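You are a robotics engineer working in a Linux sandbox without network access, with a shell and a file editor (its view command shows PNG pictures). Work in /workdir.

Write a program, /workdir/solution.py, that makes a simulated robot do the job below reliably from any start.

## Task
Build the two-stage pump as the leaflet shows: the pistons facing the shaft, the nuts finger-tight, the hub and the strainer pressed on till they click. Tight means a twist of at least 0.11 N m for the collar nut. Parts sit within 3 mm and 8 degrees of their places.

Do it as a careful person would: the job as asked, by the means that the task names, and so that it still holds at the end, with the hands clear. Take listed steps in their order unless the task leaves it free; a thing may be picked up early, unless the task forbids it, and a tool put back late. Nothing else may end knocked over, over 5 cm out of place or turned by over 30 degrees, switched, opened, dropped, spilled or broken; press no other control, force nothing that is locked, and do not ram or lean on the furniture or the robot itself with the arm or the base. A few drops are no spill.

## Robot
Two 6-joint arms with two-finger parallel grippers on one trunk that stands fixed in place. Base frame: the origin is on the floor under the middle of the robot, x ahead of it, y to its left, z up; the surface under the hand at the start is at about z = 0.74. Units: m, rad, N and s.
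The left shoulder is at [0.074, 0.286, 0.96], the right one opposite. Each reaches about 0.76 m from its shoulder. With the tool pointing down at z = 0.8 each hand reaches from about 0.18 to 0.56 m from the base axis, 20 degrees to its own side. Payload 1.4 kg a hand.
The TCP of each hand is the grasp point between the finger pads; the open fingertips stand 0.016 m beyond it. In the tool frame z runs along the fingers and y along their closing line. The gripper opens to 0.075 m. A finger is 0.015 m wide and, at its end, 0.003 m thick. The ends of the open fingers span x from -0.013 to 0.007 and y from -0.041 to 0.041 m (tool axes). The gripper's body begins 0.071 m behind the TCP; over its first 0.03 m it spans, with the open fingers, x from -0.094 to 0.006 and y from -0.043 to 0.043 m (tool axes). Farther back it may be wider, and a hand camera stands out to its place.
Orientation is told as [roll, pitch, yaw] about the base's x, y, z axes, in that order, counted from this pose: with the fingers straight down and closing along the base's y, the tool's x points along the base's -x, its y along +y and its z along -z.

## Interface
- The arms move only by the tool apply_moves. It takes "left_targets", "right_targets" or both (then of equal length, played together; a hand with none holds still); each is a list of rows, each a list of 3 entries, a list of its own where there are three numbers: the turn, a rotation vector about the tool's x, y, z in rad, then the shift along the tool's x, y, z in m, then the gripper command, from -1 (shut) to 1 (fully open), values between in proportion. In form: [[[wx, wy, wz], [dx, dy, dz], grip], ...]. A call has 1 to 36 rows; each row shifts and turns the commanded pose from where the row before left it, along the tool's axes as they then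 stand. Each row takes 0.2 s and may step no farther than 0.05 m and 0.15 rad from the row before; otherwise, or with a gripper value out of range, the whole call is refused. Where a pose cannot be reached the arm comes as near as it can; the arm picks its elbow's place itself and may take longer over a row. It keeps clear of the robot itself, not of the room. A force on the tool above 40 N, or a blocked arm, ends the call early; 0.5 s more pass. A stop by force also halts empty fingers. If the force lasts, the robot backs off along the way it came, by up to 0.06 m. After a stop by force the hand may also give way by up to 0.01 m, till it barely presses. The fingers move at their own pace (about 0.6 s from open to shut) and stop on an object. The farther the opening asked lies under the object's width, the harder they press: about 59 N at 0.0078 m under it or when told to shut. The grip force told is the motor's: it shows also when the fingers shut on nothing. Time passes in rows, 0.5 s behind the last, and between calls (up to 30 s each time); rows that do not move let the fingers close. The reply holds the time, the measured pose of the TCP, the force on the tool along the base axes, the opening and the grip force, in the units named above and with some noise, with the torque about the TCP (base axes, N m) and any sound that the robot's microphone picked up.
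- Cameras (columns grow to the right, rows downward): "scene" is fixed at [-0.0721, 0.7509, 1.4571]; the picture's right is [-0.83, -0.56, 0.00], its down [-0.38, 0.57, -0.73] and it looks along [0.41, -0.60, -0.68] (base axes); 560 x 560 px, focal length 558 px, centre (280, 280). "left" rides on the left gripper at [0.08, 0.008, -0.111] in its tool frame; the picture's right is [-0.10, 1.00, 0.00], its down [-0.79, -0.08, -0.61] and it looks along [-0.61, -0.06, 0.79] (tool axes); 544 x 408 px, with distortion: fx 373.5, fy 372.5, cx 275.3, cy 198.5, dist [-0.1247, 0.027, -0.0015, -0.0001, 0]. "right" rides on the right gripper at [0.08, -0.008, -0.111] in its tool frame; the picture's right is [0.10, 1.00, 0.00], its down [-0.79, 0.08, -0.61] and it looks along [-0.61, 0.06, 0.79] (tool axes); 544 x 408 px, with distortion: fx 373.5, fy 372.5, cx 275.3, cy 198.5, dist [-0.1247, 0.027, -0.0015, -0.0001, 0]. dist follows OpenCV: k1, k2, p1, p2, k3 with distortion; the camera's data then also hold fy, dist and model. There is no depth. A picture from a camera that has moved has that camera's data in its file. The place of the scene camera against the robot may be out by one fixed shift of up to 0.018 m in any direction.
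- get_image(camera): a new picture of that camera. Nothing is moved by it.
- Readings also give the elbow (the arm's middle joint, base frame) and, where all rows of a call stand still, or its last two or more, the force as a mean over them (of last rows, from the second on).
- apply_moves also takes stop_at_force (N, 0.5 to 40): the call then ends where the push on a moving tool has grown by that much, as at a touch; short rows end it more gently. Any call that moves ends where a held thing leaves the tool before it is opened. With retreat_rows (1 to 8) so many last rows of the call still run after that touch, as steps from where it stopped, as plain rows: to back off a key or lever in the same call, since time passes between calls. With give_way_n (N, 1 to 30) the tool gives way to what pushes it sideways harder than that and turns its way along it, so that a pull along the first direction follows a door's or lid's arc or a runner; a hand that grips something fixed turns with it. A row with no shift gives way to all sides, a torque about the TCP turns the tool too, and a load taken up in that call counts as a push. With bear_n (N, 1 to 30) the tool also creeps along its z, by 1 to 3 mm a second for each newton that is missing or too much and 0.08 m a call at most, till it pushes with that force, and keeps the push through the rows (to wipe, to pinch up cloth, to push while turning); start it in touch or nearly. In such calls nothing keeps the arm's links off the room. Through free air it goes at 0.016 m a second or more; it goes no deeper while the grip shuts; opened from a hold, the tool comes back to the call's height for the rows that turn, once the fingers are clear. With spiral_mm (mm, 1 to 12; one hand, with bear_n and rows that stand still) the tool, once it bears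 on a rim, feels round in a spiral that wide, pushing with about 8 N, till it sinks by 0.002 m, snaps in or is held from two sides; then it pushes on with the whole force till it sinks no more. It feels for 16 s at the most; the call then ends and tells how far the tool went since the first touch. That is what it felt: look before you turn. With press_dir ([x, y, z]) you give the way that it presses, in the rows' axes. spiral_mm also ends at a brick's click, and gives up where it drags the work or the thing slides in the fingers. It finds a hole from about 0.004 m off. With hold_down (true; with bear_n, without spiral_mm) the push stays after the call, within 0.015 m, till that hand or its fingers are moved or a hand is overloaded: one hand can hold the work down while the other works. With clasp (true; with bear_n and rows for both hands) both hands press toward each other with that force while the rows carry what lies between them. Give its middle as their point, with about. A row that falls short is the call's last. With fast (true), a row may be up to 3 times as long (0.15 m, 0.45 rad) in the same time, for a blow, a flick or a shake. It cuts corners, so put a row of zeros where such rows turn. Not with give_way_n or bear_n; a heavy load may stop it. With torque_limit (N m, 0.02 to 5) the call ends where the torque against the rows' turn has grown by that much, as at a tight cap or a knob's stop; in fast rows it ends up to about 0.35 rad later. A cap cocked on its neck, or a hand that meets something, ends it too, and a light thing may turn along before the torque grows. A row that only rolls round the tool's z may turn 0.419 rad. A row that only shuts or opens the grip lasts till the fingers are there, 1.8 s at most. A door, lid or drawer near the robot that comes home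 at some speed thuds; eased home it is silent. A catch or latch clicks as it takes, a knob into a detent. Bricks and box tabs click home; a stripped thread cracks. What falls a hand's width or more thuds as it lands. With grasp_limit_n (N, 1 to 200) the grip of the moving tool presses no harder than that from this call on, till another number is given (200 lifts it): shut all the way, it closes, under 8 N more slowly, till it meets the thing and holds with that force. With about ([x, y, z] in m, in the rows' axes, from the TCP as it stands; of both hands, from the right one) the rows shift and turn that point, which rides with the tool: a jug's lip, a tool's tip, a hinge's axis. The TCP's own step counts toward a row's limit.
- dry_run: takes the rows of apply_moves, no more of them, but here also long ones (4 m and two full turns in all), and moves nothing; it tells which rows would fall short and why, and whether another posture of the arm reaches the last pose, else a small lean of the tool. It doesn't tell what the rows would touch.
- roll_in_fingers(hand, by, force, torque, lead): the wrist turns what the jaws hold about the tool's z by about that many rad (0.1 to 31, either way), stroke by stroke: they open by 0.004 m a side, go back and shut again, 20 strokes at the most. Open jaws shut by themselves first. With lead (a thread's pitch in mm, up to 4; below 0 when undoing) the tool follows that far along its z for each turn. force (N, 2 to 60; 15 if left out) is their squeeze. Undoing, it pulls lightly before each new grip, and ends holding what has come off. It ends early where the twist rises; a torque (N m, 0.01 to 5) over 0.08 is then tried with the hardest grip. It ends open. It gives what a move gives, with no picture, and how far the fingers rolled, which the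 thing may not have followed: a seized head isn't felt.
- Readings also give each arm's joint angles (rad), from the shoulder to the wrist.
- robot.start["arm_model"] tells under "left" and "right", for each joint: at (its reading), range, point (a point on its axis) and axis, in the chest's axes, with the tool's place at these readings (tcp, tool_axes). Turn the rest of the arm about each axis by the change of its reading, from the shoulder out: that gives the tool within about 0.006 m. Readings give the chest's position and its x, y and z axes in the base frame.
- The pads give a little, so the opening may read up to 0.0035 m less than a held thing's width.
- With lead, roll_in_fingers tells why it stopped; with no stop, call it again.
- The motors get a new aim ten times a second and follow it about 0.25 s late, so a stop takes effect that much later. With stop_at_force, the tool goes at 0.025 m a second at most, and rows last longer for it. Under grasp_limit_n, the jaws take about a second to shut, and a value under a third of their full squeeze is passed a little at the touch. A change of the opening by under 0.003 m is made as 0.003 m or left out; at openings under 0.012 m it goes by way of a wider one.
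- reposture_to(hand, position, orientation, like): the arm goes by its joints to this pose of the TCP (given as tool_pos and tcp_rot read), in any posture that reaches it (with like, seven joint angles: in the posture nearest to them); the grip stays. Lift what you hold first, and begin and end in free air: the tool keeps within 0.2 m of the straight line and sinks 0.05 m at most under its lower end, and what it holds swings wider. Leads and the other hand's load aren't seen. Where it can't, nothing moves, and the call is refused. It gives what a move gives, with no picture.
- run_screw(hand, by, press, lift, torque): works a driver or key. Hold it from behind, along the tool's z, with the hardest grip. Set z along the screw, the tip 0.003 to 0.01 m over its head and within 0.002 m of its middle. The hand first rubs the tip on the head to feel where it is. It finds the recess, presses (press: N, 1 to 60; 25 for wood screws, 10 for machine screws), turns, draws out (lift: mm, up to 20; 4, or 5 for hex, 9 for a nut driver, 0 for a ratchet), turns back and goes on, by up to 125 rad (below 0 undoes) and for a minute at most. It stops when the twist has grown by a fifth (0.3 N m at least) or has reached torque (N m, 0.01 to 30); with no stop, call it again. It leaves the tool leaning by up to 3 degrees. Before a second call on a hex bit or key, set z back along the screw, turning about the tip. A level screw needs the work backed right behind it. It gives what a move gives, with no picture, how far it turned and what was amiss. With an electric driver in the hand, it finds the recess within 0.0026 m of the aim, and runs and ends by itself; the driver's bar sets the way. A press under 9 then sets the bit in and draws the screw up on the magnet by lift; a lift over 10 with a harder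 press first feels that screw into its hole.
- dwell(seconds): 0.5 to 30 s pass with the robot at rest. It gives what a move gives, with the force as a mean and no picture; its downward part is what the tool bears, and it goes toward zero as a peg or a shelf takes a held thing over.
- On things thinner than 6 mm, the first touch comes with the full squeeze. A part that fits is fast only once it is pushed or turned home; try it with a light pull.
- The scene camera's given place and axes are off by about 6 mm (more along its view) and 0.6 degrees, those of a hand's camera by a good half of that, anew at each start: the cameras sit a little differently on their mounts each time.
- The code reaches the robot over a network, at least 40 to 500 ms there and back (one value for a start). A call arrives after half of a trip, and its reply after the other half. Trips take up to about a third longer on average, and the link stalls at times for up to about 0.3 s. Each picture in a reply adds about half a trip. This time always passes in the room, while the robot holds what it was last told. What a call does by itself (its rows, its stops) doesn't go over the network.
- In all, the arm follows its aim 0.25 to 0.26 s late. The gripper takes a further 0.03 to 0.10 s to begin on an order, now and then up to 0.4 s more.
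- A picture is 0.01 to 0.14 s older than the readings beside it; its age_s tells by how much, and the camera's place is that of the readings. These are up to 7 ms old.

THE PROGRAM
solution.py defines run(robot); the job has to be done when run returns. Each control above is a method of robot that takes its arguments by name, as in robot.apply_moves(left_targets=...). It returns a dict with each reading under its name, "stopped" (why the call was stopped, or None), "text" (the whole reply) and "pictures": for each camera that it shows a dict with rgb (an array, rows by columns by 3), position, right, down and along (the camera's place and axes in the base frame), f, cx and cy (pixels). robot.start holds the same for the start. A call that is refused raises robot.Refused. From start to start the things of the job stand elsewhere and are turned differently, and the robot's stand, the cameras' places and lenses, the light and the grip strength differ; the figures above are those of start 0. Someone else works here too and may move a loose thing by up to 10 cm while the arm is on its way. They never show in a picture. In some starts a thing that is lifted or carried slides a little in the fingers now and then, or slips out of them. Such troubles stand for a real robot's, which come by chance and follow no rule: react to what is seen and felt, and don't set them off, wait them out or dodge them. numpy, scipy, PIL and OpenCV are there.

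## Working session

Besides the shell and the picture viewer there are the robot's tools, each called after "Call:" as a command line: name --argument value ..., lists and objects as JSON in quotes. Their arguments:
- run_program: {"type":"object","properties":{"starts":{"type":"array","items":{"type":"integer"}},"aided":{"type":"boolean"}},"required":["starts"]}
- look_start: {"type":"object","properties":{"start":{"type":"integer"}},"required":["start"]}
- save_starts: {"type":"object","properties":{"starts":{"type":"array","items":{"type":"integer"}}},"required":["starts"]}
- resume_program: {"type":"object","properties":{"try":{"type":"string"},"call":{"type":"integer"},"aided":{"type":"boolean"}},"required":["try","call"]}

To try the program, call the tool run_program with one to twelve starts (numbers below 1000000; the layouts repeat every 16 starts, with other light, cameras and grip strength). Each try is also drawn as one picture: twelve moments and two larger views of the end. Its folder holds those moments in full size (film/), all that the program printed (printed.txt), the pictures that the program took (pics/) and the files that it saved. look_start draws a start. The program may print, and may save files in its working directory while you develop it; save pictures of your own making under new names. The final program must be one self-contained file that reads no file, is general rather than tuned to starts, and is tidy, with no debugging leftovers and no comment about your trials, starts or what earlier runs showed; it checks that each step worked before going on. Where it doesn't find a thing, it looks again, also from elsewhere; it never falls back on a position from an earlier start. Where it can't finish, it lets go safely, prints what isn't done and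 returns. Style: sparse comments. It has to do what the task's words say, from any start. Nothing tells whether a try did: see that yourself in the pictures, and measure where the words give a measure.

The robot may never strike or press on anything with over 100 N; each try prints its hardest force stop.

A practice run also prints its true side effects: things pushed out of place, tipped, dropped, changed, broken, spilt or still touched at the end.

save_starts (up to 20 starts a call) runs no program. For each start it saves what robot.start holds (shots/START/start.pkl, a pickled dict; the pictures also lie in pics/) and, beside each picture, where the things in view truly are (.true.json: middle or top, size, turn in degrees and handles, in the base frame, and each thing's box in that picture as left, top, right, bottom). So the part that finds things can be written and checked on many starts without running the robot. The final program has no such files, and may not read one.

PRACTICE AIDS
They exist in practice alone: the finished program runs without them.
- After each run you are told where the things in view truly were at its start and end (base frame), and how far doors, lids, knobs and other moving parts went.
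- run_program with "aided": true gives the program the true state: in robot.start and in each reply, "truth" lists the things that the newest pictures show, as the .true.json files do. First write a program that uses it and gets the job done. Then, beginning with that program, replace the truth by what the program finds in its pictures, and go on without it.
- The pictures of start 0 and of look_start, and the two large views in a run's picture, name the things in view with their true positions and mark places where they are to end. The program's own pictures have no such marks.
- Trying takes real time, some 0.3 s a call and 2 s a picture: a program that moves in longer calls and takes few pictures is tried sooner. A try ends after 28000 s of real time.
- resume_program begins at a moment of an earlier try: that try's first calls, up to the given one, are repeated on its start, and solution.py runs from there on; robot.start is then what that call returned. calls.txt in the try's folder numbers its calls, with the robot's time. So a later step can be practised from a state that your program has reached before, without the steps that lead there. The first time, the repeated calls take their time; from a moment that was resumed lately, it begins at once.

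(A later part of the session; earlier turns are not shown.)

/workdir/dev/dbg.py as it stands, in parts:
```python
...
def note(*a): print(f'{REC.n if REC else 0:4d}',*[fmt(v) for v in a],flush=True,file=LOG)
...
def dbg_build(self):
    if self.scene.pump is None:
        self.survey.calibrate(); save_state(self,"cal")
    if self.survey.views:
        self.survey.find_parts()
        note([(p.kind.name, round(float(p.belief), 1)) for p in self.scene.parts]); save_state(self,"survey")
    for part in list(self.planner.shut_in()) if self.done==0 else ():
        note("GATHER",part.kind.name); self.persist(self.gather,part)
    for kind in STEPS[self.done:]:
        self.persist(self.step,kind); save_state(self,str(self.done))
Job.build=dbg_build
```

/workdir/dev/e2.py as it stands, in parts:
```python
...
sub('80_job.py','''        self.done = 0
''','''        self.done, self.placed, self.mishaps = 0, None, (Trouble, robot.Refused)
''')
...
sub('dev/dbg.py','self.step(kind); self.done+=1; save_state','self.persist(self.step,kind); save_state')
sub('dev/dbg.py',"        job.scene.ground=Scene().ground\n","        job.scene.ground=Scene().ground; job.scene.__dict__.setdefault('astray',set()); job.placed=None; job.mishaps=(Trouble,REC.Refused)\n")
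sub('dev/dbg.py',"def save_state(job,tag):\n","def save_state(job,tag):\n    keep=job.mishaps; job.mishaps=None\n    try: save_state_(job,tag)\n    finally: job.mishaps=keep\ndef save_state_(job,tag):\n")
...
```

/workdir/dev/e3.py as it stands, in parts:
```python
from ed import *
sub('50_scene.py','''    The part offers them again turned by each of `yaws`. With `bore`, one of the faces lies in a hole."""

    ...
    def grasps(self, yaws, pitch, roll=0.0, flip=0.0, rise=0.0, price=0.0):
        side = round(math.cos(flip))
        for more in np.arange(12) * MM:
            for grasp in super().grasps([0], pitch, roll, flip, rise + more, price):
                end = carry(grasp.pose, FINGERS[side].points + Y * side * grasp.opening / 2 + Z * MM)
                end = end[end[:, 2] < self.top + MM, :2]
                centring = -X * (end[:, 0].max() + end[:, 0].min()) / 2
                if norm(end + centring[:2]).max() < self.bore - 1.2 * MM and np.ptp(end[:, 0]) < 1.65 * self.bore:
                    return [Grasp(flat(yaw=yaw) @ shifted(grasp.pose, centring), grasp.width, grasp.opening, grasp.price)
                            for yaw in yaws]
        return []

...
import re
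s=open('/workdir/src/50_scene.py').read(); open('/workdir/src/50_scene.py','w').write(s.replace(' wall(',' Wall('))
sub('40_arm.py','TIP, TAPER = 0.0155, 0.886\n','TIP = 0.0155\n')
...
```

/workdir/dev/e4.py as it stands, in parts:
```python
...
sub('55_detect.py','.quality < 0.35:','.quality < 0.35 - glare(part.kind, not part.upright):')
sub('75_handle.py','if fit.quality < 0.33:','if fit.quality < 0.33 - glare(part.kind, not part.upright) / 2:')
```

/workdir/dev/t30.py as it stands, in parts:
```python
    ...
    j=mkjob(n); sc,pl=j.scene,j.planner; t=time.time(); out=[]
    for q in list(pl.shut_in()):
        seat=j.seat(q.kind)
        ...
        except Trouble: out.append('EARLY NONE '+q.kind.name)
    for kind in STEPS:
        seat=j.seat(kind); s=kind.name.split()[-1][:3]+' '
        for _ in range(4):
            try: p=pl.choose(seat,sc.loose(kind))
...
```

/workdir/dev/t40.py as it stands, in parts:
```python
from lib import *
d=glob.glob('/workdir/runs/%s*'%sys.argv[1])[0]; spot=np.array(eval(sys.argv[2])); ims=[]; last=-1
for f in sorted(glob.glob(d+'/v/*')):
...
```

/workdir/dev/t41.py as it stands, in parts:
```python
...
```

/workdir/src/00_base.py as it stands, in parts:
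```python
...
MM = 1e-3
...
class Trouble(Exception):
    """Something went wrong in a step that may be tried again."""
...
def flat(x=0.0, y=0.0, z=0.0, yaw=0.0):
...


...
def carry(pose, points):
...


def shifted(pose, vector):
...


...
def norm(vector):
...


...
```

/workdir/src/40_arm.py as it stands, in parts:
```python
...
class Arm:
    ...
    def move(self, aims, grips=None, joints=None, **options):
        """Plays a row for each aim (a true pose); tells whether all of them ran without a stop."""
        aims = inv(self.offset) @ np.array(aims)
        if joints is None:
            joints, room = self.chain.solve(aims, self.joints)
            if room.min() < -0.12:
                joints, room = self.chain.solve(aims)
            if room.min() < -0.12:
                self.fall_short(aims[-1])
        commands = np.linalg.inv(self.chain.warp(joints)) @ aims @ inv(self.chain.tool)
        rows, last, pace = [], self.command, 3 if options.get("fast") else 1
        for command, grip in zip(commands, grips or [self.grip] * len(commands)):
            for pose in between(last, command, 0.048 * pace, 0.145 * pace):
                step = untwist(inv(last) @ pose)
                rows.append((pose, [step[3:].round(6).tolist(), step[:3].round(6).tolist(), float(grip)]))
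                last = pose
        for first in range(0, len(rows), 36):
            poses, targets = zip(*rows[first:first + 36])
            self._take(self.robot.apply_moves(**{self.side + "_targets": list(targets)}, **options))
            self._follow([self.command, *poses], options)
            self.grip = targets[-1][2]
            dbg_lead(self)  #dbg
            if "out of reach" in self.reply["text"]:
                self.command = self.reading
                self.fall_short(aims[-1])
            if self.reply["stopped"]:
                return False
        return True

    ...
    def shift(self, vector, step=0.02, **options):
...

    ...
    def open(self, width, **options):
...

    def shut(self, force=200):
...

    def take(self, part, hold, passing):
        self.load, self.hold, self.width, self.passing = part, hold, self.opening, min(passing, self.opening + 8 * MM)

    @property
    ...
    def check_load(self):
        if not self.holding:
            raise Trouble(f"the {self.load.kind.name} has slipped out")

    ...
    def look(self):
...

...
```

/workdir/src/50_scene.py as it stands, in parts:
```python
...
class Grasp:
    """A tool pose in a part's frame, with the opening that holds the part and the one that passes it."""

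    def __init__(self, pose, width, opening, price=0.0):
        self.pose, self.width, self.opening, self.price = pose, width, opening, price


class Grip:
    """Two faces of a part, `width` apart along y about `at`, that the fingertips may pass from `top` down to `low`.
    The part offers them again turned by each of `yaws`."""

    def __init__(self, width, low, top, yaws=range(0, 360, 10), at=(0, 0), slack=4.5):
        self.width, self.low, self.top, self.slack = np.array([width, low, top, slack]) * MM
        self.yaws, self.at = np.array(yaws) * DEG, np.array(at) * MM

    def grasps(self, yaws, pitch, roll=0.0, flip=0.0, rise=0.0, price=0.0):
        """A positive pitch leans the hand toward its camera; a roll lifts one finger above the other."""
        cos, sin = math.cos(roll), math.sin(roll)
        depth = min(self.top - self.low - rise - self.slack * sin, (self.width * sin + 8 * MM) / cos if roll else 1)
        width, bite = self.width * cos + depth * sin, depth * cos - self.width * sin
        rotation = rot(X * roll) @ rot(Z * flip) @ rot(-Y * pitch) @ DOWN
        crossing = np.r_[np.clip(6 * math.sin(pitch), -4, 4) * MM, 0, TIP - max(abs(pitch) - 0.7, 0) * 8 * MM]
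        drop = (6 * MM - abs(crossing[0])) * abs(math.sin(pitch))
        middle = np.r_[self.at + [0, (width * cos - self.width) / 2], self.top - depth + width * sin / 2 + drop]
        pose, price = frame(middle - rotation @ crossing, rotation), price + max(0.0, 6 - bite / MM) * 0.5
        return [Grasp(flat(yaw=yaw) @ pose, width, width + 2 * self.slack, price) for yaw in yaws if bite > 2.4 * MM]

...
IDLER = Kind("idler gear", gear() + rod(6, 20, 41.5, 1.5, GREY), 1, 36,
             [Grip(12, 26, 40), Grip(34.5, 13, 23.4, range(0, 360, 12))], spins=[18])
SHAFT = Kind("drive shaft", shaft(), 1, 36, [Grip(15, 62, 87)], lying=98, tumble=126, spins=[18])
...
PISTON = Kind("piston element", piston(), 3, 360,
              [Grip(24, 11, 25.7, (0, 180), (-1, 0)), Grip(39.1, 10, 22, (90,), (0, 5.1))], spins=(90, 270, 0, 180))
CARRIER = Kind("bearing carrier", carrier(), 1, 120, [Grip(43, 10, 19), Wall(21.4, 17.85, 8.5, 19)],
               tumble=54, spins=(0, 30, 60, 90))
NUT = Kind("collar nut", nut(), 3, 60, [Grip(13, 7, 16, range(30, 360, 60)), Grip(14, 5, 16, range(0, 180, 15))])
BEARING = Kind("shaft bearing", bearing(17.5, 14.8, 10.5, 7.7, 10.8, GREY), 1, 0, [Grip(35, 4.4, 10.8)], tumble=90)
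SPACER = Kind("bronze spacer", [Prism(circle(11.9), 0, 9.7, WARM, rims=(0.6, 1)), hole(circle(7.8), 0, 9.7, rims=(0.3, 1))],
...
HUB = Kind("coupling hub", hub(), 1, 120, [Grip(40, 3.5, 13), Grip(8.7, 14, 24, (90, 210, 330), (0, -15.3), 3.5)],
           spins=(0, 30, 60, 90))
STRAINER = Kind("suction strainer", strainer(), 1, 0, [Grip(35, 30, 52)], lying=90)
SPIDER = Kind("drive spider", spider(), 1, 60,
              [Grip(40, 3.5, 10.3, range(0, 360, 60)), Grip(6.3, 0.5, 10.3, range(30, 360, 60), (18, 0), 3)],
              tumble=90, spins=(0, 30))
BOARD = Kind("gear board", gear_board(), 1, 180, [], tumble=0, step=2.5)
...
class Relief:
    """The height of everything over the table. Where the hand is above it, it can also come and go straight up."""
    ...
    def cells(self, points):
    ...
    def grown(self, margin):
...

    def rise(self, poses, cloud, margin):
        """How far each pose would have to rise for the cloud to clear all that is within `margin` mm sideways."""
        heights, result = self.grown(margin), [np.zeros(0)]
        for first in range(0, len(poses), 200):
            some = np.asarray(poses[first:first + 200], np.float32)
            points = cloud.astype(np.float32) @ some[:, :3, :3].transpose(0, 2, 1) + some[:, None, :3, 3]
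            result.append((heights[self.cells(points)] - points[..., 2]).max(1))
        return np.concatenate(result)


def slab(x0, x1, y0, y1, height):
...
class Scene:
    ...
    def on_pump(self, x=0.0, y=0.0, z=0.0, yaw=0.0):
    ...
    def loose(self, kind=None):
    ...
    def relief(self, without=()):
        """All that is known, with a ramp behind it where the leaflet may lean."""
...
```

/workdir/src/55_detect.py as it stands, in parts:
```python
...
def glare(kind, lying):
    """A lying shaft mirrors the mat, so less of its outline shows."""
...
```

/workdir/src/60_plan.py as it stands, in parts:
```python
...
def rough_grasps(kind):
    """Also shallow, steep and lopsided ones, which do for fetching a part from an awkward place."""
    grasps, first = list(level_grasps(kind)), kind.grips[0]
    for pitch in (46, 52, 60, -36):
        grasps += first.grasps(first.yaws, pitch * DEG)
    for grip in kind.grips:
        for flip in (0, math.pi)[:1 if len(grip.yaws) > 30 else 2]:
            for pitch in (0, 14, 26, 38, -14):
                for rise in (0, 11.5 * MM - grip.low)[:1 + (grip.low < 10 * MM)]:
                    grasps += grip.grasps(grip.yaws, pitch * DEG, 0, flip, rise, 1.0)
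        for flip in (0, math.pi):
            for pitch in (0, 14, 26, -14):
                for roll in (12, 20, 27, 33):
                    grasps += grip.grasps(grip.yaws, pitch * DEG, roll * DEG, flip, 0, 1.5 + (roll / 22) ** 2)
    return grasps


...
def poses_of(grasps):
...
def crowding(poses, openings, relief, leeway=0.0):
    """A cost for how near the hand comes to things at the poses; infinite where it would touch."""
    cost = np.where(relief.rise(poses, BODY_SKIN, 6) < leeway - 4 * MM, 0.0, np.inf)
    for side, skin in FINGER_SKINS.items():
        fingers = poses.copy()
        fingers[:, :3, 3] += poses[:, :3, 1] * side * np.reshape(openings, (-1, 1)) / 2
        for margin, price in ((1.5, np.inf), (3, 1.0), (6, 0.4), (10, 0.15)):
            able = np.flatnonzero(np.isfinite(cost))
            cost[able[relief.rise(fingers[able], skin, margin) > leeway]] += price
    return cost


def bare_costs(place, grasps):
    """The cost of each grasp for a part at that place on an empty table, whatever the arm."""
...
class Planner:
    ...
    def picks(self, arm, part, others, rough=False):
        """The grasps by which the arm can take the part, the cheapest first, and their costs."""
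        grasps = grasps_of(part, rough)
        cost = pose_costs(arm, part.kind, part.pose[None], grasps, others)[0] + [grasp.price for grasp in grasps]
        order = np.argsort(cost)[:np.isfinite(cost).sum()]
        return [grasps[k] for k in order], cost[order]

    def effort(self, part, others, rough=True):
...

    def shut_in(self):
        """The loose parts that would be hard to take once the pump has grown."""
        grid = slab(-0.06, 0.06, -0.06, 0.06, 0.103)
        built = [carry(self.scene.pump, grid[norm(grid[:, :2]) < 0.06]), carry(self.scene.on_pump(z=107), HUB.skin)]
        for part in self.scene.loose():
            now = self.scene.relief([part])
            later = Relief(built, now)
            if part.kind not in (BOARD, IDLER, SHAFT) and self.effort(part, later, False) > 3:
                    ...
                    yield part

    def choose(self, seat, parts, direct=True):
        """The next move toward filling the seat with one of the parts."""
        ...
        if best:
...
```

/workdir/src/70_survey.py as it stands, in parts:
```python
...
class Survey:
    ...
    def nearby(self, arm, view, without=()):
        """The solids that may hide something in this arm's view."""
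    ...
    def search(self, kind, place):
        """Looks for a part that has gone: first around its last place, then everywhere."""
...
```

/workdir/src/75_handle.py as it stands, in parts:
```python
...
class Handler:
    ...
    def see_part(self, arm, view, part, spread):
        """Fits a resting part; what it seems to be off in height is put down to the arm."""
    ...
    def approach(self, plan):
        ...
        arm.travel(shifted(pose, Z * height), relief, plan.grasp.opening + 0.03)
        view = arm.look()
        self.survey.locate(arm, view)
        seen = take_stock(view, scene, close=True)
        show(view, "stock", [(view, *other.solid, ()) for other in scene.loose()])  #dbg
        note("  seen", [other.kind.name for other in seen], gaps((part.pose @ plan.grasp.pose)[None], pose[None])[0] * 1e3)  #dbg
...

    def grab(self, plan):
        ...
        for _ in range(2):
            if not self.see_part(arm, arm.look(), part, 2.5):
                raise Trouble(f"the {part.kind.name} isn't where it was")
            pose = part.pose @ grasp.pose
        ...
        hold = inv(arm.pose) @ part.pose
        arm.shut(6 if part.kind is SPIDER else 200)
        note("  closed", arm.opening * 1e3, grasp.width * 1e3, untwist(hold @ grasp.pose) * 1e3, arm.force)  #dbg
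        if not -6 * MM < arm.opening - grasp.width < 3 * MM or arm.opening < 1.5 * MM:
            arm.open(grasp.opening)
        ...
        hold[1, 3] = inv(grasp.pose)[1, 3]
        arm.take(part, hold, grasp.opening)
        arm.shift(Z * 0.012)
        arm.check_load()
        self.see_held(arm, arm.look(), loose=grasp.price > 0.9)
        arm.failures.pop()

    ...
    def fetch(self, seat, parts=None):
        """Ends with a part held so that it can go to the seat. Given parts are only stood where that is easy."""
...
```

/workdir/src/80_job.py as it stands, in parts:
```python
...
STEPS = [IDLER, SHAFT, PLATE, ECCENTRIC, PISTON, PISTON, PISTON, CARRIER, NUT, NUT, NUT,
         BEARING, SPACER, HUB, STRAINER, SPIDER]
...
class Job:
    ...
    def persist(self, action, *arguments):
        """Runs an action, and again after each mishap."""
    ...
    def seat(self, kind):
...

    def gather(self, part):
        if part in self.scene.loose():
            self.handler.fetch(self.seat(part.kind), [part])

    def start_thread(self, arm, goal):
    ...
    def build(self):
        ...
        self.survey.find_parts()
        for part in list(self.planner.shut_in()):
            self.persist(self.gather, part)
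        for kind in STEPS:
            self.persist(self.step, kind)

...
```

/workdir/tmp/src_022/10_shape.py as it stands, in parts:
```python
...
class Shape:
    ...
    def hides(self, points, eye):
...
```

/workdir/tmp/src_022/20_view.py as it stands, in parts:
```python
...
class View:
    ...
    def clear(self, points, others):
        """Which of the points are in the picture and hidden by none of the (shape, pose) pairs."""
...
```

```bash
cd /workdir/dev && cat > ed.py <<'E'
import os
def path(f):
    f=f if f.endswith('.py') else f+'.py'
    return '/workdir/src/'+f if not f.startswith(('dev','/')) else os.path.join('/workdir',f)
def sub(f,a,b):
    f=path(f); s=open(f).read()
    if s.count(a)!=1: print('SKIPPED',f,s.count(a),a[:90]); return
    open(f,'w').write(s.replace(a,b))
def span(f,a,b,new):
    f=path(f); s=open(f).read()
    if s.count(a)!=1: print('SKIPPED',f,s.count(a),a[:90]); return
    i=s.index(a); j=s.index(b,i) if b else len(s); open(f,'w').write(s[:i]+new+s[j:])
E
cp -r ../src ../tmp/src_026; python - <<'E'
from ed import *
sub('50_scene','''    """Two faces of a part, `width` apart along y about `at`, that the fingertips may pass from `top` down to `low`.
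    The part offers them again turned by each of `yaws`."""

    def __init__(self, width, low, top, yaws=range(0, 360, 10), at=(0, 0), slack=4.5):
        self.width, self.low, self.top, self.slack = np.array([width, low, top, slack]) * MM
''','''    """Two faces of a part, `width` apart along y about `at`, that the fingertips may pass from `top` down to `low`,
    the lower finger of a rolled hand down to `deep`. The part offers them again turned by each of `yaws`."""

    def __init__(self, width, low, top, yaws=range(0, 360, 10), at=(0, 0), slack=4.5, deep=None):
        self.width, self.low, self.top, self.slack, self.deep = np.array([width, low, top, slack, deep or low]) * MM
''')
sub('50_scene','''        depth = min(self.top - self.low - rise - self.slack * sin, (self.width * sin + 8 * MM) / cos if roll else 1)
''','''        depth = self.top - self.low - rise
        if roll:
            depth = min(self.top - self.deep - rise - self.slack * sin, (self.width * sin + 9 * MM) / cos)
''')
sub('50_scene','''        return [Grasp(flat(yaw=yaw) @ pose, width, width + 2 * self.slack, price) for yaw in yaws if bite > 2.4 * MM]''',
'''        return [Grasp(flat(yaw=yaw) @ pose, self.width, width + 2 * self.slack, price, width - self.width)
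                for yaw in yaws if bite > 2.4 * MM]''')
sub('50_scene','''                    return [Grasp(flat(yaw=yaw) @ shifted(grasp.pose, centring), grasp.width, grasp.opening, grasp.price)
                            for yaw in yaws]''','''                    pose = shifted(grasp.pose, centring)
                    return [Grasp(flat(yaw=yaw) @ pose, grasp.width, grasp.opening, grasp.price, grasp.skew) for yaw in yaws]''')
sub('50_scene','''[Grip(12, 26, 40), Grip(34.5''','''[Grip(12, 26, 40, deep=24.8), Grip(34.5''')
sub('50_scene','''[Grip(24, 11, 25.7, (0, 180), (-1, 0)), Grip(39.1, 10, 22, (90,), (0, 5.1))], spins=(90, 270, 0, 180))''',
'''[Grip(24, 11, 25.7, (0, 180), (-1, 0), deep=3), Grip(39.1, 10, 22, (90,), (0, 5.1))],
              spins=(90, 270, 0, 180))''')
sub('50_scene',''' [Grip(13, 7, 16, range(30, 360, 60)), Grip(14, 5, 16, range(0, 180, 15))])''',
'''
           [Grip(13, 7, 16, range(30, 360, 60), deep=3), Grip(14, 5, 16, range(0, 180, 15), slack=3.8, deep=3)])''')
sub('50_scene','[Grip(35, 4.4, 10.8)]','[Grip(35, 4.4, 10.8, deep=2.2)]')
sub('50_scene','[Grip(35, 30, 52)]','[Grip(35, 30, 52, deep=18)]')
sub('60_plan','''            for pitch in (0, 14, 26, -14):
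                for roll in (12, 20, 27, 33):''','''            for pitch in (0, 14, 26, 36, -14, -26):
                for roll in (7, 13, 20, 27, 33):''')
sub('50_scene','''    def rise(self, poses, cloud, margin):''','''    def hides(self, eyes, point):
        """Whether something stands between each eye and the point."""
        lines = point + (eyes - point)[:, None] * np.linspace(0, 0.9, 50)[:, None]
        return (self.grown(1.5)[self.cells(lines)] > lines[..., 2]).any(1)

    def rise(self, poses, cloud, margin):''')
sub('60_plan','''        order = np.argsort(cost)[:np.isfinite(cost).sum()]
''','''        able = np.flatnonzero(np.isfinite(cost))
        eyes = (part.pose @ poses_of([grasps[k] for k in able]) @ arm.mount)[:, :3, 3]
        near, far = (others.hides(eyes + Z * height, part.middle + Z * 4 * MM) for height in (0.018, 0.045))
        cost[able] += 0.6 * near + 0.6 * far + 2 * (near & far)
        order = able[np.argsort(cost[able])]
''')
span('60_plan','    def shut_in(self):','    def choose(','''    def shut_in(self, part):
        """Whether a loose part would be hard to take once the pump has grown."""
        grid = slab(-0.06, 0.06, -0.06, 0.06, 0.103)
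        built = [carry(self.scene.pump, grid[norm(grid[:, :2]) < 0.06]), carry(self.scene.on_pump(z=107), HUB.skin)]
        now = self.scene.relief([part])
        later = Relief(built, now)
        return (part.kind not in (BOARD, IDLER, SHAFT) and self.effort(part, later, False) > 3
                and self.effort(part, later) > max(self.effort(part, now) + 1, 4))

''')
sub('80_job','''    def gather(self, part):
        if part in self.scene.loose():
            self.handler.fetch(self.seat(part.kind), [part])
''','''    def gather(self):
        """Fetches the parts that the growing pump would shut in; each is considered once."""
        while parts := [part for part in self.scene.loose() if part not in self.considered]:
            self.considered.append(parts[0])
            with contextlib.suppress(Failure):
                self.persist(self.bring_near, parts[0])

    def bring_near(self, part):
        if part in self.scene.loose() and self.planner.shut_in(part):
            note("GATHER", part.kind.name)  #dbg
            self.handler.fetch(self.seat(part.kind), [part])
''')
sub('80_job','''        for part in list(self.planner.shut_in()):
            self.persist(self.gather, part)
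        for kind in STEPS:
''','''        for kind in STEPS:
            self.gather()
''')
sub('80_job','''        self.done, self.placed, self.mishaps = 0, None, (Trouble, robot.Refused)''','''        self.done, self.placed, self.considered, self.mishaps = 0, None, [], (Trouble, robot.Refused)''')
sub('40_arm','''            self.command = self.reading
            raise Trouble(f"the {self.side} arm didn't arrive")''','''            self.command = self.reading
            self.check_load()
            raise Trouble(f"the {self.side} arm didn't arrive")''')
sub('40_arm','''        if not self.holding:
            raise Trouble''','''        if self.load and not self.holding:
            raise Trouble''')
sub('40_arm','''    def take(self, part, hold, passing):
        self.load, self.hold, self.width, self.passing = part, hold, self.opening, min(passing, self.opening + 8 * MM)
''','''    def take(self, part, hold, grasp):
        self.load, self.hold = part, hold
        self.width, self.passing = min(self.opening, grasp.width), min(grasp.opening, self.opening + 8 * MM)
''')
sub('75_handle','''        if fit.quality < 0.33 - glare(part.kind, not part.upright) / 2:''','''        if fit.quality < 0.33 - glare(part.kind, not part.upright) / 2 or fit.count < 40:''')
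sub('75_handle','''            if not self.see_part(arm, arm.look(), part, 2.5):
''','''            view = arm.look()
            shown = view.clear(carry(part.pose, part.kind.crown), self.survey.nearby(arm, view, [part])).mean()
            if shown > 0.3 and not self.see_part(arm, view, part, 2.5):
''')
sub('75_handle','''        arm.shut(6 if part.kind is SPIDER else 200)
''','''        squeeze = 6 if part.kind is SPIDER else 200
        arm.shut(min(squeeze, 8) if grasp.skew else squeeze)
''')
sub('75_handle','''        if not -6 * MM < arm.opening - grasp.width < 3 * MM or arm.opening < 1.5 * MM:''','''        if not -6 * MM < arm.opening - grasp.width < max(grasp.skew, 0) + 3 * MM or arm.opening < 1.5 * MM:''')
sub('75_handle','''        arm.take(part, hold, grasp.opening)
        arm.shift(Z * 0.012)
        arm.check_load()
''','''        arm.take(part, hold, grasp)
        arm.shift(Z * 0.012)
        if arm.squeeze < squeeze:
            arm.shut(squeeze)
            note("  squeezed", arm.opening * 1e3)  #dbg
        arm.check_load()
''')
sub('50_scene','''    """A tool pose in a part's frame, with the opening that holds the part and the one that passes it."""

    def __init__(self, pose, width, opening, price=0.0):
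        self.pose, self.width, self.opening, self.price = pose, width, opening, price
''','''    """A tool pose in a part's frame, with the opening that holds the part and the one that passes it.
    Fingers that meet the part aslant stand `skew` wider till it is lifted and can turn with them."""

    def __init__(self, pose, width, opening, price=0.0, skew=0.0):
        self.pose, self.width, self.opening, self.price, self.skew = pose, width, opening, price, skew
''')
sub('dev/dbg','''    for part in list(self.planner.shut_in()) if self.done==0 else ():
        note("GATHER",part.kind.name); self.persist(self.gather,part)
    for kind in STEPS[self.done:]:
''','''    for kind in STEPS[self.done:]:
        self.gather()
''')
sub('dev/dbg',"job.placed=None;","job.placed=None; job.__dict__.setdefault('considered',[]);")
sub('dev/t30','for q in list(pl.shut_in()):','for q in (q for q in list(sc.loose()) if pl.shut_in(q)):')
E
(python t41.py 8 NUT BEARING > ../tmp/p1.txt; python t30.py 0 3 4 7 8 >> ../tmp/p1.txt) & (python t41.py 8 PISTON SPIDER > ../tmp/p2.txt; python t30.py 9 10 12 15 >> ../tmp/p2.txt) ; wait; cat ../tmp/p1.txt ../tmp/p2.txt
```

```text
pump [0.51 0.15]
NUT 3 / 107
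0.70 33345       554442222
0.68 2233345   54444332222
0.66 122223335444333331111
0.64 111222233333#32221111
0.62 011111222233##3220000
0.60 0000111121PPPPPPPPP00
BEARING 17 / 107
0.70 23333       ####22222
0.68 2222233   ####3222221
0.66 111222233####32111111
0.64 111112223323#22111110
0.62 000111122222####20000
0.60 0000011112PPPPPPPPP10
0 9s ele 3.1l0, nut 5.0r40, spi 8.8l38w6>1.5l14
3 8s ele 4.4l-14w39>0.1l0
4 10s str 4.9r0/20>0.1r0
7 9s EARLY collar nut 9.2r24/-20w14>, sha 3.1r25, pla 3.2l29, spi 9.5l38w6>2.1r20
8 18s EARLY collar nut 9.5l26w14>, bea 7.3l24/-20w13>0.4l14, car 7.2l0/-27w4>0.4l14, nut 2.6r0>0.5l7, bea 3.4r20>0.4l14, spa 3.1r0>0.7l14, spi 5.5l40
pump [0.51 0.15]
PISTON 22 / 96
0.70 23333       ######432
0.68 2222233   44#####4432
0.66 111222233433######331
0.64 1111122233333#####321
0.62 0001111222PPPPPPPPPP0
0.60 0000011112PPPPPPPPPP0
SPIDER 12 / 107
0.70 23333       ##4#33332
0.68 2222233   ##4#3322332
0.66 111222233##43#2222221
0.64 1111122233335#4111111
0.62 000111122332##4322110
0.60 0000011112PPPPPPPPP10
9 14s ele 2.5r0>0.1l0, nut 6.1r26w14>0.4l7, str 9.4r39/10>0.1l7
10 8s sha 3.2l33, ele 3.0r0>0.8l14, nut 3.2r33, nut 3.3r33, nut 8.3r0/27w14>0.7l14, spi 3.6r29
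12 16s gea 7.7r-12/-27>0.4r14, sha 18.4l4~90>8.9r34>0.9r20, bea 4.6r14w13>0.9r20, ele 3.8r-24, ele 3.8r29
15 16s gea 4.7l40, sha 19.3r4~98>9.7l34>0.4r14, ele 3.1r0>0.9r14, nut 6.3r-14w14>0.8r14
```

```bash
cd /workdir && sed -i 's/max(grasp.skew, 0) + 3 \* MM/grasp.skew + 3 * MM/' src/75_handle.py && ./mk dbg
cat > dev/rs.py <<'E'
import sys,glob,re
for d in sorted(x for p in sys.argv[1:] for x in glob.glob('/workdir/runs/%s*'%p)):
    L=open(d+'/log.txt').read().split('\n'); print('==',d.split('/')[-1],[l for l in L if 'STATE' in l][-1:])
    for l in L:
        if re.search('TROUBLE|SEARCH|GATHER|missing|squeezed|spiral',l) or (' tool [' in l and (' False ' in l or float(re.search(r'(left|right) ([\d.]+)',l).group(2))>3.5)): print(l[:150])
E
```

```text
2681 lines
```

Call:
run_program --starts '[28,7,24,15]'

```text
start 28: the program ran to its end; ended at 313 s after 135 calls; force stops 0; side effects: none; picture: runs/027_start28/film.png
truly, at the start (base frame, m): drive shaft middle [0.486, 0.17, 0.771], turned -178.0 degrees; idler gear middle [0.654, -0.015, 0.761], turned -80.0 degrees; port plate middle [0.348, 0.415, 0.749], turned -23.0 degrees; eccentric bearing middle [0.394, -0.054, 0.747], turned 55.0 degrees; piston element middle [0.287, -0.397, 0.753], turned 85.0 degrees; piston element middle [0.302, -0.274, 0.753], turned -80.0 degrees; piston element middle [0.512, -0.24, 0.753], turned -139.0 degrees; bearing carrier middle [0.53, 0.399, 0.749], turned -177.0 degrees; shaft bearing middle [0.579, -0.204, 0.745], turned -141.0 degrees; bronze spacer middle [0.517, -0.302, 0.745], turned -131.0 degrees; drive spider middle [0.617, -0.351, 0.745], turned 123.0 degrees; collar nut middle [0.285, -0.057, 0.748], turned 138.0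 degrees; collar nut middle [0.363, -0.283, 0.748], turned 98.0 degrees; collar nut middle [0.318, -0.135, 0.748], turned 137.0 degrees; coupling hub middle [0.458, -0.443, 0.752], turned 50.0 degrees; suction strainer middle [0.501, 0.279, 0.766], turned -10.0 degrees
truly, at the end (base frame, m): drive shaft middle [0.486, 0.17, 0.771], turned -178.0 degrees; idler gear middle [0.395, -0.181, 0.759], turned -46.0 degrees; eccentric bearing middle [0.394, -0.054, 0.747], turned 55.0 degrees; piston element middle [0.287, -0.397, 0.753], turned 85.0 degrees; piston element middle [0.302, -0.274, 0.753], turned -80.0 degrees; piston element middle [0.512, -0.24, 0.753], turned -139.0 degrees; bearing carrier middle [0.53, 0.399, 0.749], turned -177.0 degrees; shaft bearing middle [0.579, -0.204, 0.745], turned -141.0 degrees; bronze spacer middle [0.517, -0.302, 0.745], turned -131.0 degrees; drive spider middle [0.617, -0.351, 0.745], turned 123.0 degrees; collar nut middle [0.285, -0.057, 0.748], turned 138.0 degrees; collar nut middle [0.318, -0.135, 0.748], turned 137.0 degrees; coupling hub middle [0.458, -0.443, 0.752], turned 50.0 degrees; suction strainer middle [0.501, 0.279, 0.766], turned -10.0 degrees
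Trying again: the idler gear isn't seen in the hand.
Trying again: the idler gear isn't seen in the hand.
Trying again: the idler gear isn't seen in the hand.
Trying again: the idler gear isn't seen in the hand.
Trying again: the idler gear isn't seen in the hand.
Trying again: the idler gear isn't seen in the hand.
Stopped: the idler gear isn't seen in the hand. Not done: idler gear, drive shaft, port plate, eccentric bearing, piston element, piston element, piston element, bearing carrier, collar nut, collar nut, collar nut, shaft bearing, bronze spacer, coupling hub, suction strainer, drive spider.

start 7: the program ran to its end; ended at 1528 s after 874 calls; force stops 0; side effects: none; picture: runs/027_start7/film.png
truly, at the start (base frame, m): drive shaft middle [0.558, -0.115, 0.8], turned 29.0 degrees; idler gear middle [0.472, -0.144, 0.771], turned 94.0 degrees; port plate middle [0.375, 0.275, 0.749], turned -66.0 degrees; eccentric bearing middle [0.345, -0.112, 0.747], turned 72.0 degrees; piston element middle [0.409, -0.293, 0.753], turned -64.0 degrees; piston element middle [0.303, -0.329, 0.753], turned -156.0 degrees; piston element middle [0.274, -0.219, 0.753], turned -79.0 degrees; bearing carrier middle [0.593, 0.318, 0.749], turned -19.0 degrees; shaft bearing middle [0.622, -0.303, 0.745], turned -118.0 degrees; bronze spacer middle [0.443, -0.461, 0.745], turned 115.0 degrees; drive spider middle [0.636, 0.009, 0.745], turned -177.0 degrees; collar nut middle [0.572, -0.365, 0.748], turned -31.0 degrees; collar nut middle [0.432, -0.382, 0.748], turned -39.0 degrees; collar nut middle [0.644, -0.06, 0.748], turned -132.0 degrees; coupling hub middle [0.58, -0.415, 0.752], turned 87.0 degrees; suction strainer middle [0.312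, 0.006, 0.766], turned -158.0 degrees
truly, at the end (base frame, m): port plate middle [0.5, -0.05, 0.793], turned -89.0 degrees; piston element middle [0.464, -0.072, 0.805], turned -150.0 degrees; piston element middle [0.501, -0.008, 0.805], turned 91.0 degrees; bearing carrier middle [0.5, -0.038, 0.828], turned -90.0 degrees; shaft bearing middle [0.5, -0.05, 0.832], turned -85.0 degrees; drive spider middle [0.501, -0.05, 0.868], turned -167.0 degrees; collar nut middle [0.541, -0.073, 0.834], turned -124.0 degrees; collar nut middle [0.5, -0.003, 0.834], turned -124.0 degrees; collar nut middle [0.459, -0.073, 0.834], turned -62.0 degrees; coupling hub middle [0.5, -0.05, 0.861], turned 132.0 degrees; suction strainer middle [0.412, -0.05, 0.799], turned -149.0 degrees
Trying again: the right arm can't reach there.
Trying again: the right arm can't reach there.
Trying again: the right arm can't reach there.
Trying again: the right arm can't reach there.
Trying again: the fingers meet something by the drive spider.
The pump is built.

start 24: the program ran to its end; ended at 820 s after 480 calls; force stops 0; side effects: none; picture: runs/027_start24/film.png
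truly, at the start (base frame, m): drive shaft middle [0.299, 0.342, 0.79], turned 82.0 degrees; idler gear middle [0.335, 0.005, 0.761], turned 126.0 degrees; port plate middle [0.371, 0.496, 0.749], turned 53.0 degrees; eccentric bearing middle [0.668, 0.086, 0.747], turned -82.0 degrees; piston element middle [0.319, 0.107, 0.753], turned 131.0 degrees; piston element middle [0.416, -0.014, 0.753], turned -86.0 degrees; piston element middle [0.295, -0.174, 0.753], turned 133.0 degrees; bearing carrier middle [0.668, 0.552, 0.749], turned 107.0 degrees; shaft bearing middle [0.572, -0.113, 0.745], turned 106.0 degrees; bronze spacer middle [0.572, -0.271, 0.745], turned 43.0 degrees; drive spider middle [0.594, -0.033, 0.745], turned 179.0 degrees; collar nut middle [0.445, -0.253, 0.748], turned 79.0 degrees; collar nut middle [0.528, 0.0, 0.748], turned -89.0 degrees; collar nut middle [0.599, 0.076, 0.748], turned -170.0 degrees; coupling hub middle [0.437, -0.165, 0.752], turned -76.0 degrees; suction strainer middle [0.44, 0.084, 0.776], turned 109.0 degrees
truly, at the end (base frame, m): drive shaft middle [0.5, 0.15, 0.811], turned 73.0 degrees; port plate middle [0.5, 0.15, 0.793], turned -90.0 degrees; eccentric bearing middle [0.501, 0.151, 0.809], turned -30.0 degrees; piston element middle [0.464, 0.129, 0.805], turned -150.0 degrees; piston element middle [0.536, 0.129, 0.805], turned -30.0 degrees; piston element middle [0.5, 0.192, 0.805], turned 90.0 degrees; bearing carrier middle [0.715, 0.58, 0.749], turned 100.0 degrees; shaft bearing middle [0.572, -0.113, 0.745], turned 106.0 degrees; bronze spacer middle [0.572, -0.271, 0.745], turned 43.0 degrees; drive spider middle [0.594, -0.033, 0.745], turned 179.0 degrees; collar nut middle [0.445,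 -0.253, 0.748], turned 79.0 degrees; collar nut middle [0.528, 0.0, 0.748], turned -89.0 degrees; collar nut middle [0.347, -0.11, 0.748], turned 116.0 degrees; coupling hub middle [0.437, -0.165, 0.752], turned -76.0 degrees; suction strainer middle [0.44, 0.084, 0.776], turned 109.0 degrees; gear board middle [0.49, 0.34, 0.75], turned -90.0 degrees
Trying again: the eccentric bearing has slipped out.
Trying again: the eccentric bearing has slipped out.
Trying again: the eccentric bearing has slipped out.
Trying again: the bearing carrier has slipped out.
Trying again: the fingers miss the bearing carrier.
Trying again: the fingers miss the bearing carrier.
Trying again: the bearing carrier has slipped out.
Trying again: the fingers miss the bearing carrier.
Trying again: the fingers miss the bearing carrier.
Stopped: the fingers miss the bearing carrier. Not done: bearing carrier, collar nut, collar nut, collar nut, shaft bearing, bronze spacer, coupling hub, suction strainer, drive spider.

start 15: the program ran to its end; ended at 855 s after 487 calls; force stops 0; side effects: none; picture: runs/027_start15/film.png
truly, at the start (base frame, m): drive shaft middle [0.422, -0.229, 0.753], turned -22.0 degrees; idler gear middle [0.634, 0.028, 0.761], turned -23.0 degrees; port plate middle [0.331, 0.332, 0.749], turned 59.0 degrees; eccentric bearing middle [0.387, -0.48, 0.747], turned -78.0 degrees; piston element middle [0.392, -0.324, 0.753], turned 169.0 degrees; piston element middle [0.505, -0.295, 0.753], turned 113.0 degrees; piston element middle [0.44, -0.377, 0.753], turned 146.0 degrees; bearing carrier middle [0.498, 0.297, 0.749], turned 123.0 degrees; shaft bearing middle [0.587, -0.173, 0.745], turned 146.0 degrees; bronze spacer middle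 [0.612, -0.298, 0.745], turned -60.0 degrees; drive spider middle [0.337, -0.156, 0.745], turned 94.0 degrees; collar nut middle [0.285, -0.086, 0.748], turned 145.0 degrees; collar nut middle [0.303, -0.29, 0.748], turned -83.0 degrees; collar nut middle [0.548, -0.081, 0.748], turned -25.0 degrees; coupling hub middle [0.484, -0.209, 0.752], turned -34.0 degrees; suction strainer middle [0.388, 0.008, 0.776], turned 109.0 degrees
truly, at the end (base frame, m): drive shaft middle [0.45, -0.05, 0.811], turned 126.0 degrees; port plate middle [0.45, -0.05, 0.793], turned -90.0 degrees; eccentric bearing middle [0.45, -0.049, 0.809], turned -29.0 degrees; piston element middle [0.413, -0.071, 0.805], turned -150.0 degrees; piston element middle [0.45, -0.008, 0.805], turned 90.0 degrees; bearing carrier middle [0.44, -0.056, 0.828], turned 30.0 degrees; shaft bearing middle [0.587, -0.173, 0.745], turned 146.0 degrees; bronze spacer middle [0.612, -0.298, 0.745], turned -60.0 degrees; drive spider middle [0.339, -0.156, 0.745], turned 94.0 degrees; collar nut middle [0.491, -0.074, 0.834], turned -4.0 degrees; collar nut middle [0.408, -0.076, 0.841], turned -59.0 degrees; collar nut middle [0.548, -0.081, 0.748], turned -25.0 degrees; coupling hub middle [0.484, -0.209, 0.752], turned -34.0 degrees; suction strainer middle [0.388, 0.008, 0.776], turned 109.0 degrees
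Trying again: the nut isn't seen on its stud.
Trying again: the nut isn't seen on its stud.
Trying again: the nut isn't seen on its stud.
Trying again: the nut isn't seen on its stud.
Trying again: the nut isn't seen on its stud.
Trying again: the nut isn't seen on its stud.
Stopped: the nut isn't seen on its stud. Not done: collar nut, collar nut, shaft bearing, bronze spacer, coupling hub, suction strainer, drive spider.
```

```bash
cd /workdir; python dev/rs.py 027_start28 027_start7 027_start24 027_start15; sed -n '/STATE survey/,$p' runs/027_start28/log.txt | cut -c1-170 | head -40
```

```text
== 027_start15 [' 428 STATE 9 real 934 s sim 751']
  67 idler gear left 5 True tool [36.8 -0.0] [0.641 0.019 0.761] 12
 101 drive shaft right 9.85 False tool [32.0 3.4] [0.424 -0.236 0.753] 15
 104 drive shaft right 10.2 False tool [32.0 1.6] [0.424 -0.235 0.754] 15
 278 piston element right 2.93 False tool [0.000 -0.000] [0.443 -0.385 0.753] 24
 336 SEARCH bearing carrier [0.506 0.310 0.750]
 456 TROUBLE the nut isn't seen on its stud
 462 TROUBLE the nut isn't seen on its stud
 468 TROUBLE the nut isn't seen on its stud
 474 TROUBLE the nut isn't seen on its stud
 480 TROUBLE the nut isn't seen on its stud
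 486 TROUBLE the nut isn't seen on its stud
== 027_start24 [' 390 STATE 7 real 725 s sim 624']
  66 GATHER collar nut
  66 collar nut left 9.16 False tool [35.3 0.0] [0.612 0.087 0.748] 14
  68 collar nut left 7.84 False tool [25.1 -0.0] [0.613 0.089 0.748] 14
  70 collar nut left 9.16 False tool [35.3 0.0] [0.612 0.088 0.748] 14
 174 eccentric bearing left 7.87 False tool [-12.4 26.0] [0.681 0.099 0.747] 13.1
 186   squeezed 0.3
 186 TROUBLE the eccentric bearing has slipped out
 187 SEARCH eccentric bearing [0.681 0.103 0.755]
 189 eccentric bearing left 8 False tool [-12.4 -26.0] [0.689 0.106 0.747] 13.1
 202   squeezed 0.5
 202 TROUBLE the eccentric bearing has slipped out
 203 SEARCH eccentric bearing [0.689 0.105 0.755]
 205 eccentric bearing left 8.61 False tool [22.4 26.0] [0.698 0.101 0.747] 13.1
 218   squeezed 0
 218 TROUBLE the eccentric bearing has slipped out
 219 SEARCH eccentric bearing [0.697 0.102 0.755]
 221 eccentric bearing left 9.16 False tool [31.6 -19.6] [0.702 0.095 0.747] 13.1
 232   squeezed 9
 390 bearing carrier left 7.9 False tool [-0.0 -31.2] [0.658 0.579 0.750] 4.98
 405   squeezed 0
 405 TROUBLE the bearing carrier has slipped out
 406 SEARCH bearing carrier [0.651 0.580 0.757]
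 408 bearing carrier left 8.11 False tool [11.6 31.2] [0.659 0.581 0.750] 4.98
 419 TROUBLE the fingers miss the bearing carrier
 420 bearing carrier left 8.2 False tool [22.4 26.0] [0.655 0.584 0.750] 4.98
 422 bearing carrier left 8.94 False tool [21.1 -31.2] [0.666 0.589 0.750] 4.98
 433 TROUBLE the fingers miss the bearing carrier
 434 bearing carrier left 9.09 False tool [30.0 26.0] [0.668 0.586 0.750] 4.98
 449   squeezed 0
 449 TROUBLE the bearing carrier has slipped out
 450 SEARCH bearing carrier [0.675 0.594 0.757]
 452 bearing carrier left 10 False tool [-11.6 31.2] [0.684 0.590 0.750] 4.98
 467 TROUBLE the fingers miss the bearing carrier
 468 bearing carrier left 9.81 False tool [-11.6 -31.2] [0.680 0.595 0.750] 4.98
 471 bearing carrier left 10.8 False tool [28.2 -31.2] [0.693 0.598 0.750] 4.98
 479 TROUBLE the fingers miss the bearing carrier
== 027_start28 [' 102 STATE survey real 228 s sim 247']
  71 missing drive shaft collar nut
 102 idler gear right 7.85 False tool [0.0 -31.2] [0.664 -0.036 0.761] 12
 116   squeezed 10.9
 117 TROUBLE the idler gear isn't seen in the hand
 119 TROUBLE the idler gear isn't seen in the hand
 121 TROUBLE the idler gear isn't seen in the hand
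 123 TROUBLE the idler gear isn't seen in the hand
 125 TROUBLE the idler gear isn't seen in the hand
 127 TROUBLE the idler gear isn't seen in the hand
== 027_start7 [' 873 STATE 16 real 1686 s sim 1.52e+03']
  71 GATHER collar nut
  71 collar nut right 8.88 False tool [23.6 19.6] [0.650 -0.058 0.748] 13
  71 TROUBLE the right arm can't reach there
  71 GATHER collar nut
  71 collar nut right 10.1 False tool [23.6 19.6] [0.650 -0.058 0.748] 13
  71 TROUBLE the right arm can't reach there
  71 GATHER collar nut
  71 collar nut right 11.3 False tool [23.6 19.6] [0.650 -0.058 0.748] 13
  71 TROUBLE the right arm can't reach there
  71 GATHER collar nut
  71 collar nut right 12.5 False tool [23.6 19.6] [0.650 -0.058 0.748] 13
  71 TROUBLE the right arm can't reach there
  71 GATHER collar nut
  71 drive shaft right 12.7 False tool [19.6 0.0] [0.562 -0.114 0.800] 15
  95 collar nut right 8.49 False tool [0.0 -26.0] [0.650 -0.058 0.748] 13
  97 collar nut right 8.34 False tool [-13.0 -19.6] [0.648 -0.059 0.748] 14
  99 collar nut right 8.38 False tool [-13.0 -19.6] [0.648 -0.061 0.748] 13
 101 collar nut right 8.38 False tool [-13.0 -19.6] [0.649 -0.061 0.748] 14
 115   squeezed 11.9
 200   spiral 2.49 [-4.8 -4.0 5.8] the right tool went since the first touch: [0.0005, 0.0006, 0.0002]
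 240   spiral -0.765 [2.4 -1.2 3.3] the left tool went since the first touch: [0.0, -0.001, -0.0492]
 648 SEARCH shaft bearing [0.627 -0.303 0.745]
 807 drive spider left 9.55 False tool [35.3 -0.0] [0.640 0.009 0.746] 6.3
 818 TROUBLE the fingers meet something by the drive spider
 819 drive spider left 10.7 False tool [35.3 -0.0] [0.641 0.011 0.746] 6.3
 102 STATE survey real 228 s sim 247
 102 idler gear right 7.85 False tool [0.0 -31.2] [0.664 -0.036 0.761] 12
 105   seen idler gear [-1.3 -0.0 -0.0 -0.0 -0.0 5.0]
 107   part 0.537 0.444 237 [-0.461 -0.126 0.856 -0.000 -0.000 0.759]
 114   closed 11.2 12 [-0.1 0.6 -0.0 -6.3 -0.4 -0.5] [-5.2 -3.0 0.0]
 116   squeezed 10.9
 117   held 0.0472 191 [0.4 -0.1 -0.2 0.0 -0.9 3.3] wide 0.178 [-2.0 0.7 -0.5 469.6 -17.8 -39.5]
 117 TROUBLE the idler gear isn't seen in the hand
 119   held 0.0499 191 [0.4 -0.1 -0.2 -0.2 -0.2 8.1] wide 0.103 [1.6 -0.1 -5.5 -0.7 -157.7 32.4]
 119 TROUBLE the idler gear isn't seen in the hand
 121   held 0.0505 191 [0.4 -0.1 -0.2 -0.1 -0.2 2.3] wide 0.107 [1.7 -0.1 -5.5 -0.5 -165.7 24.7]
 121 TROUBLE the idler gear isn't seen in the hand
 123   held 0.0493 191 [0.442 -0.078 -0.113 -0.023 -0.171 -1.389] wide 0.107 [1.6 -0.1 -5.5 -0.4 -167.6 26.3]
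 123 TROUBLE the idler gear isn't seen in the hand
 125   held 0.0515 191 [0.6 -0.1 -0.2 -0.1 -0.7 3.8] wide 0.11 [1.7 -0.1 -5.5 -0.7 -166.1 26.8]
 125 TROUBLE the idler gear isn't seen in the hand
 127   held 0.0524 191 [0.5 -0.1 -0.1 -0.1 -0.3 4.0] wide 0.108 [1.6 -0.1 -5.5 -0.5 -162.4 26.9]
 127 TROUBLE the idler gear isn't seen in the hand
 129   held 0.0538 190 [0.6 -0.1 -0.1 -0.1 -1.0 6.3] wide 0.105 [1.6 -0.1 -5.5 -0.5 -153.2 32.9]
```

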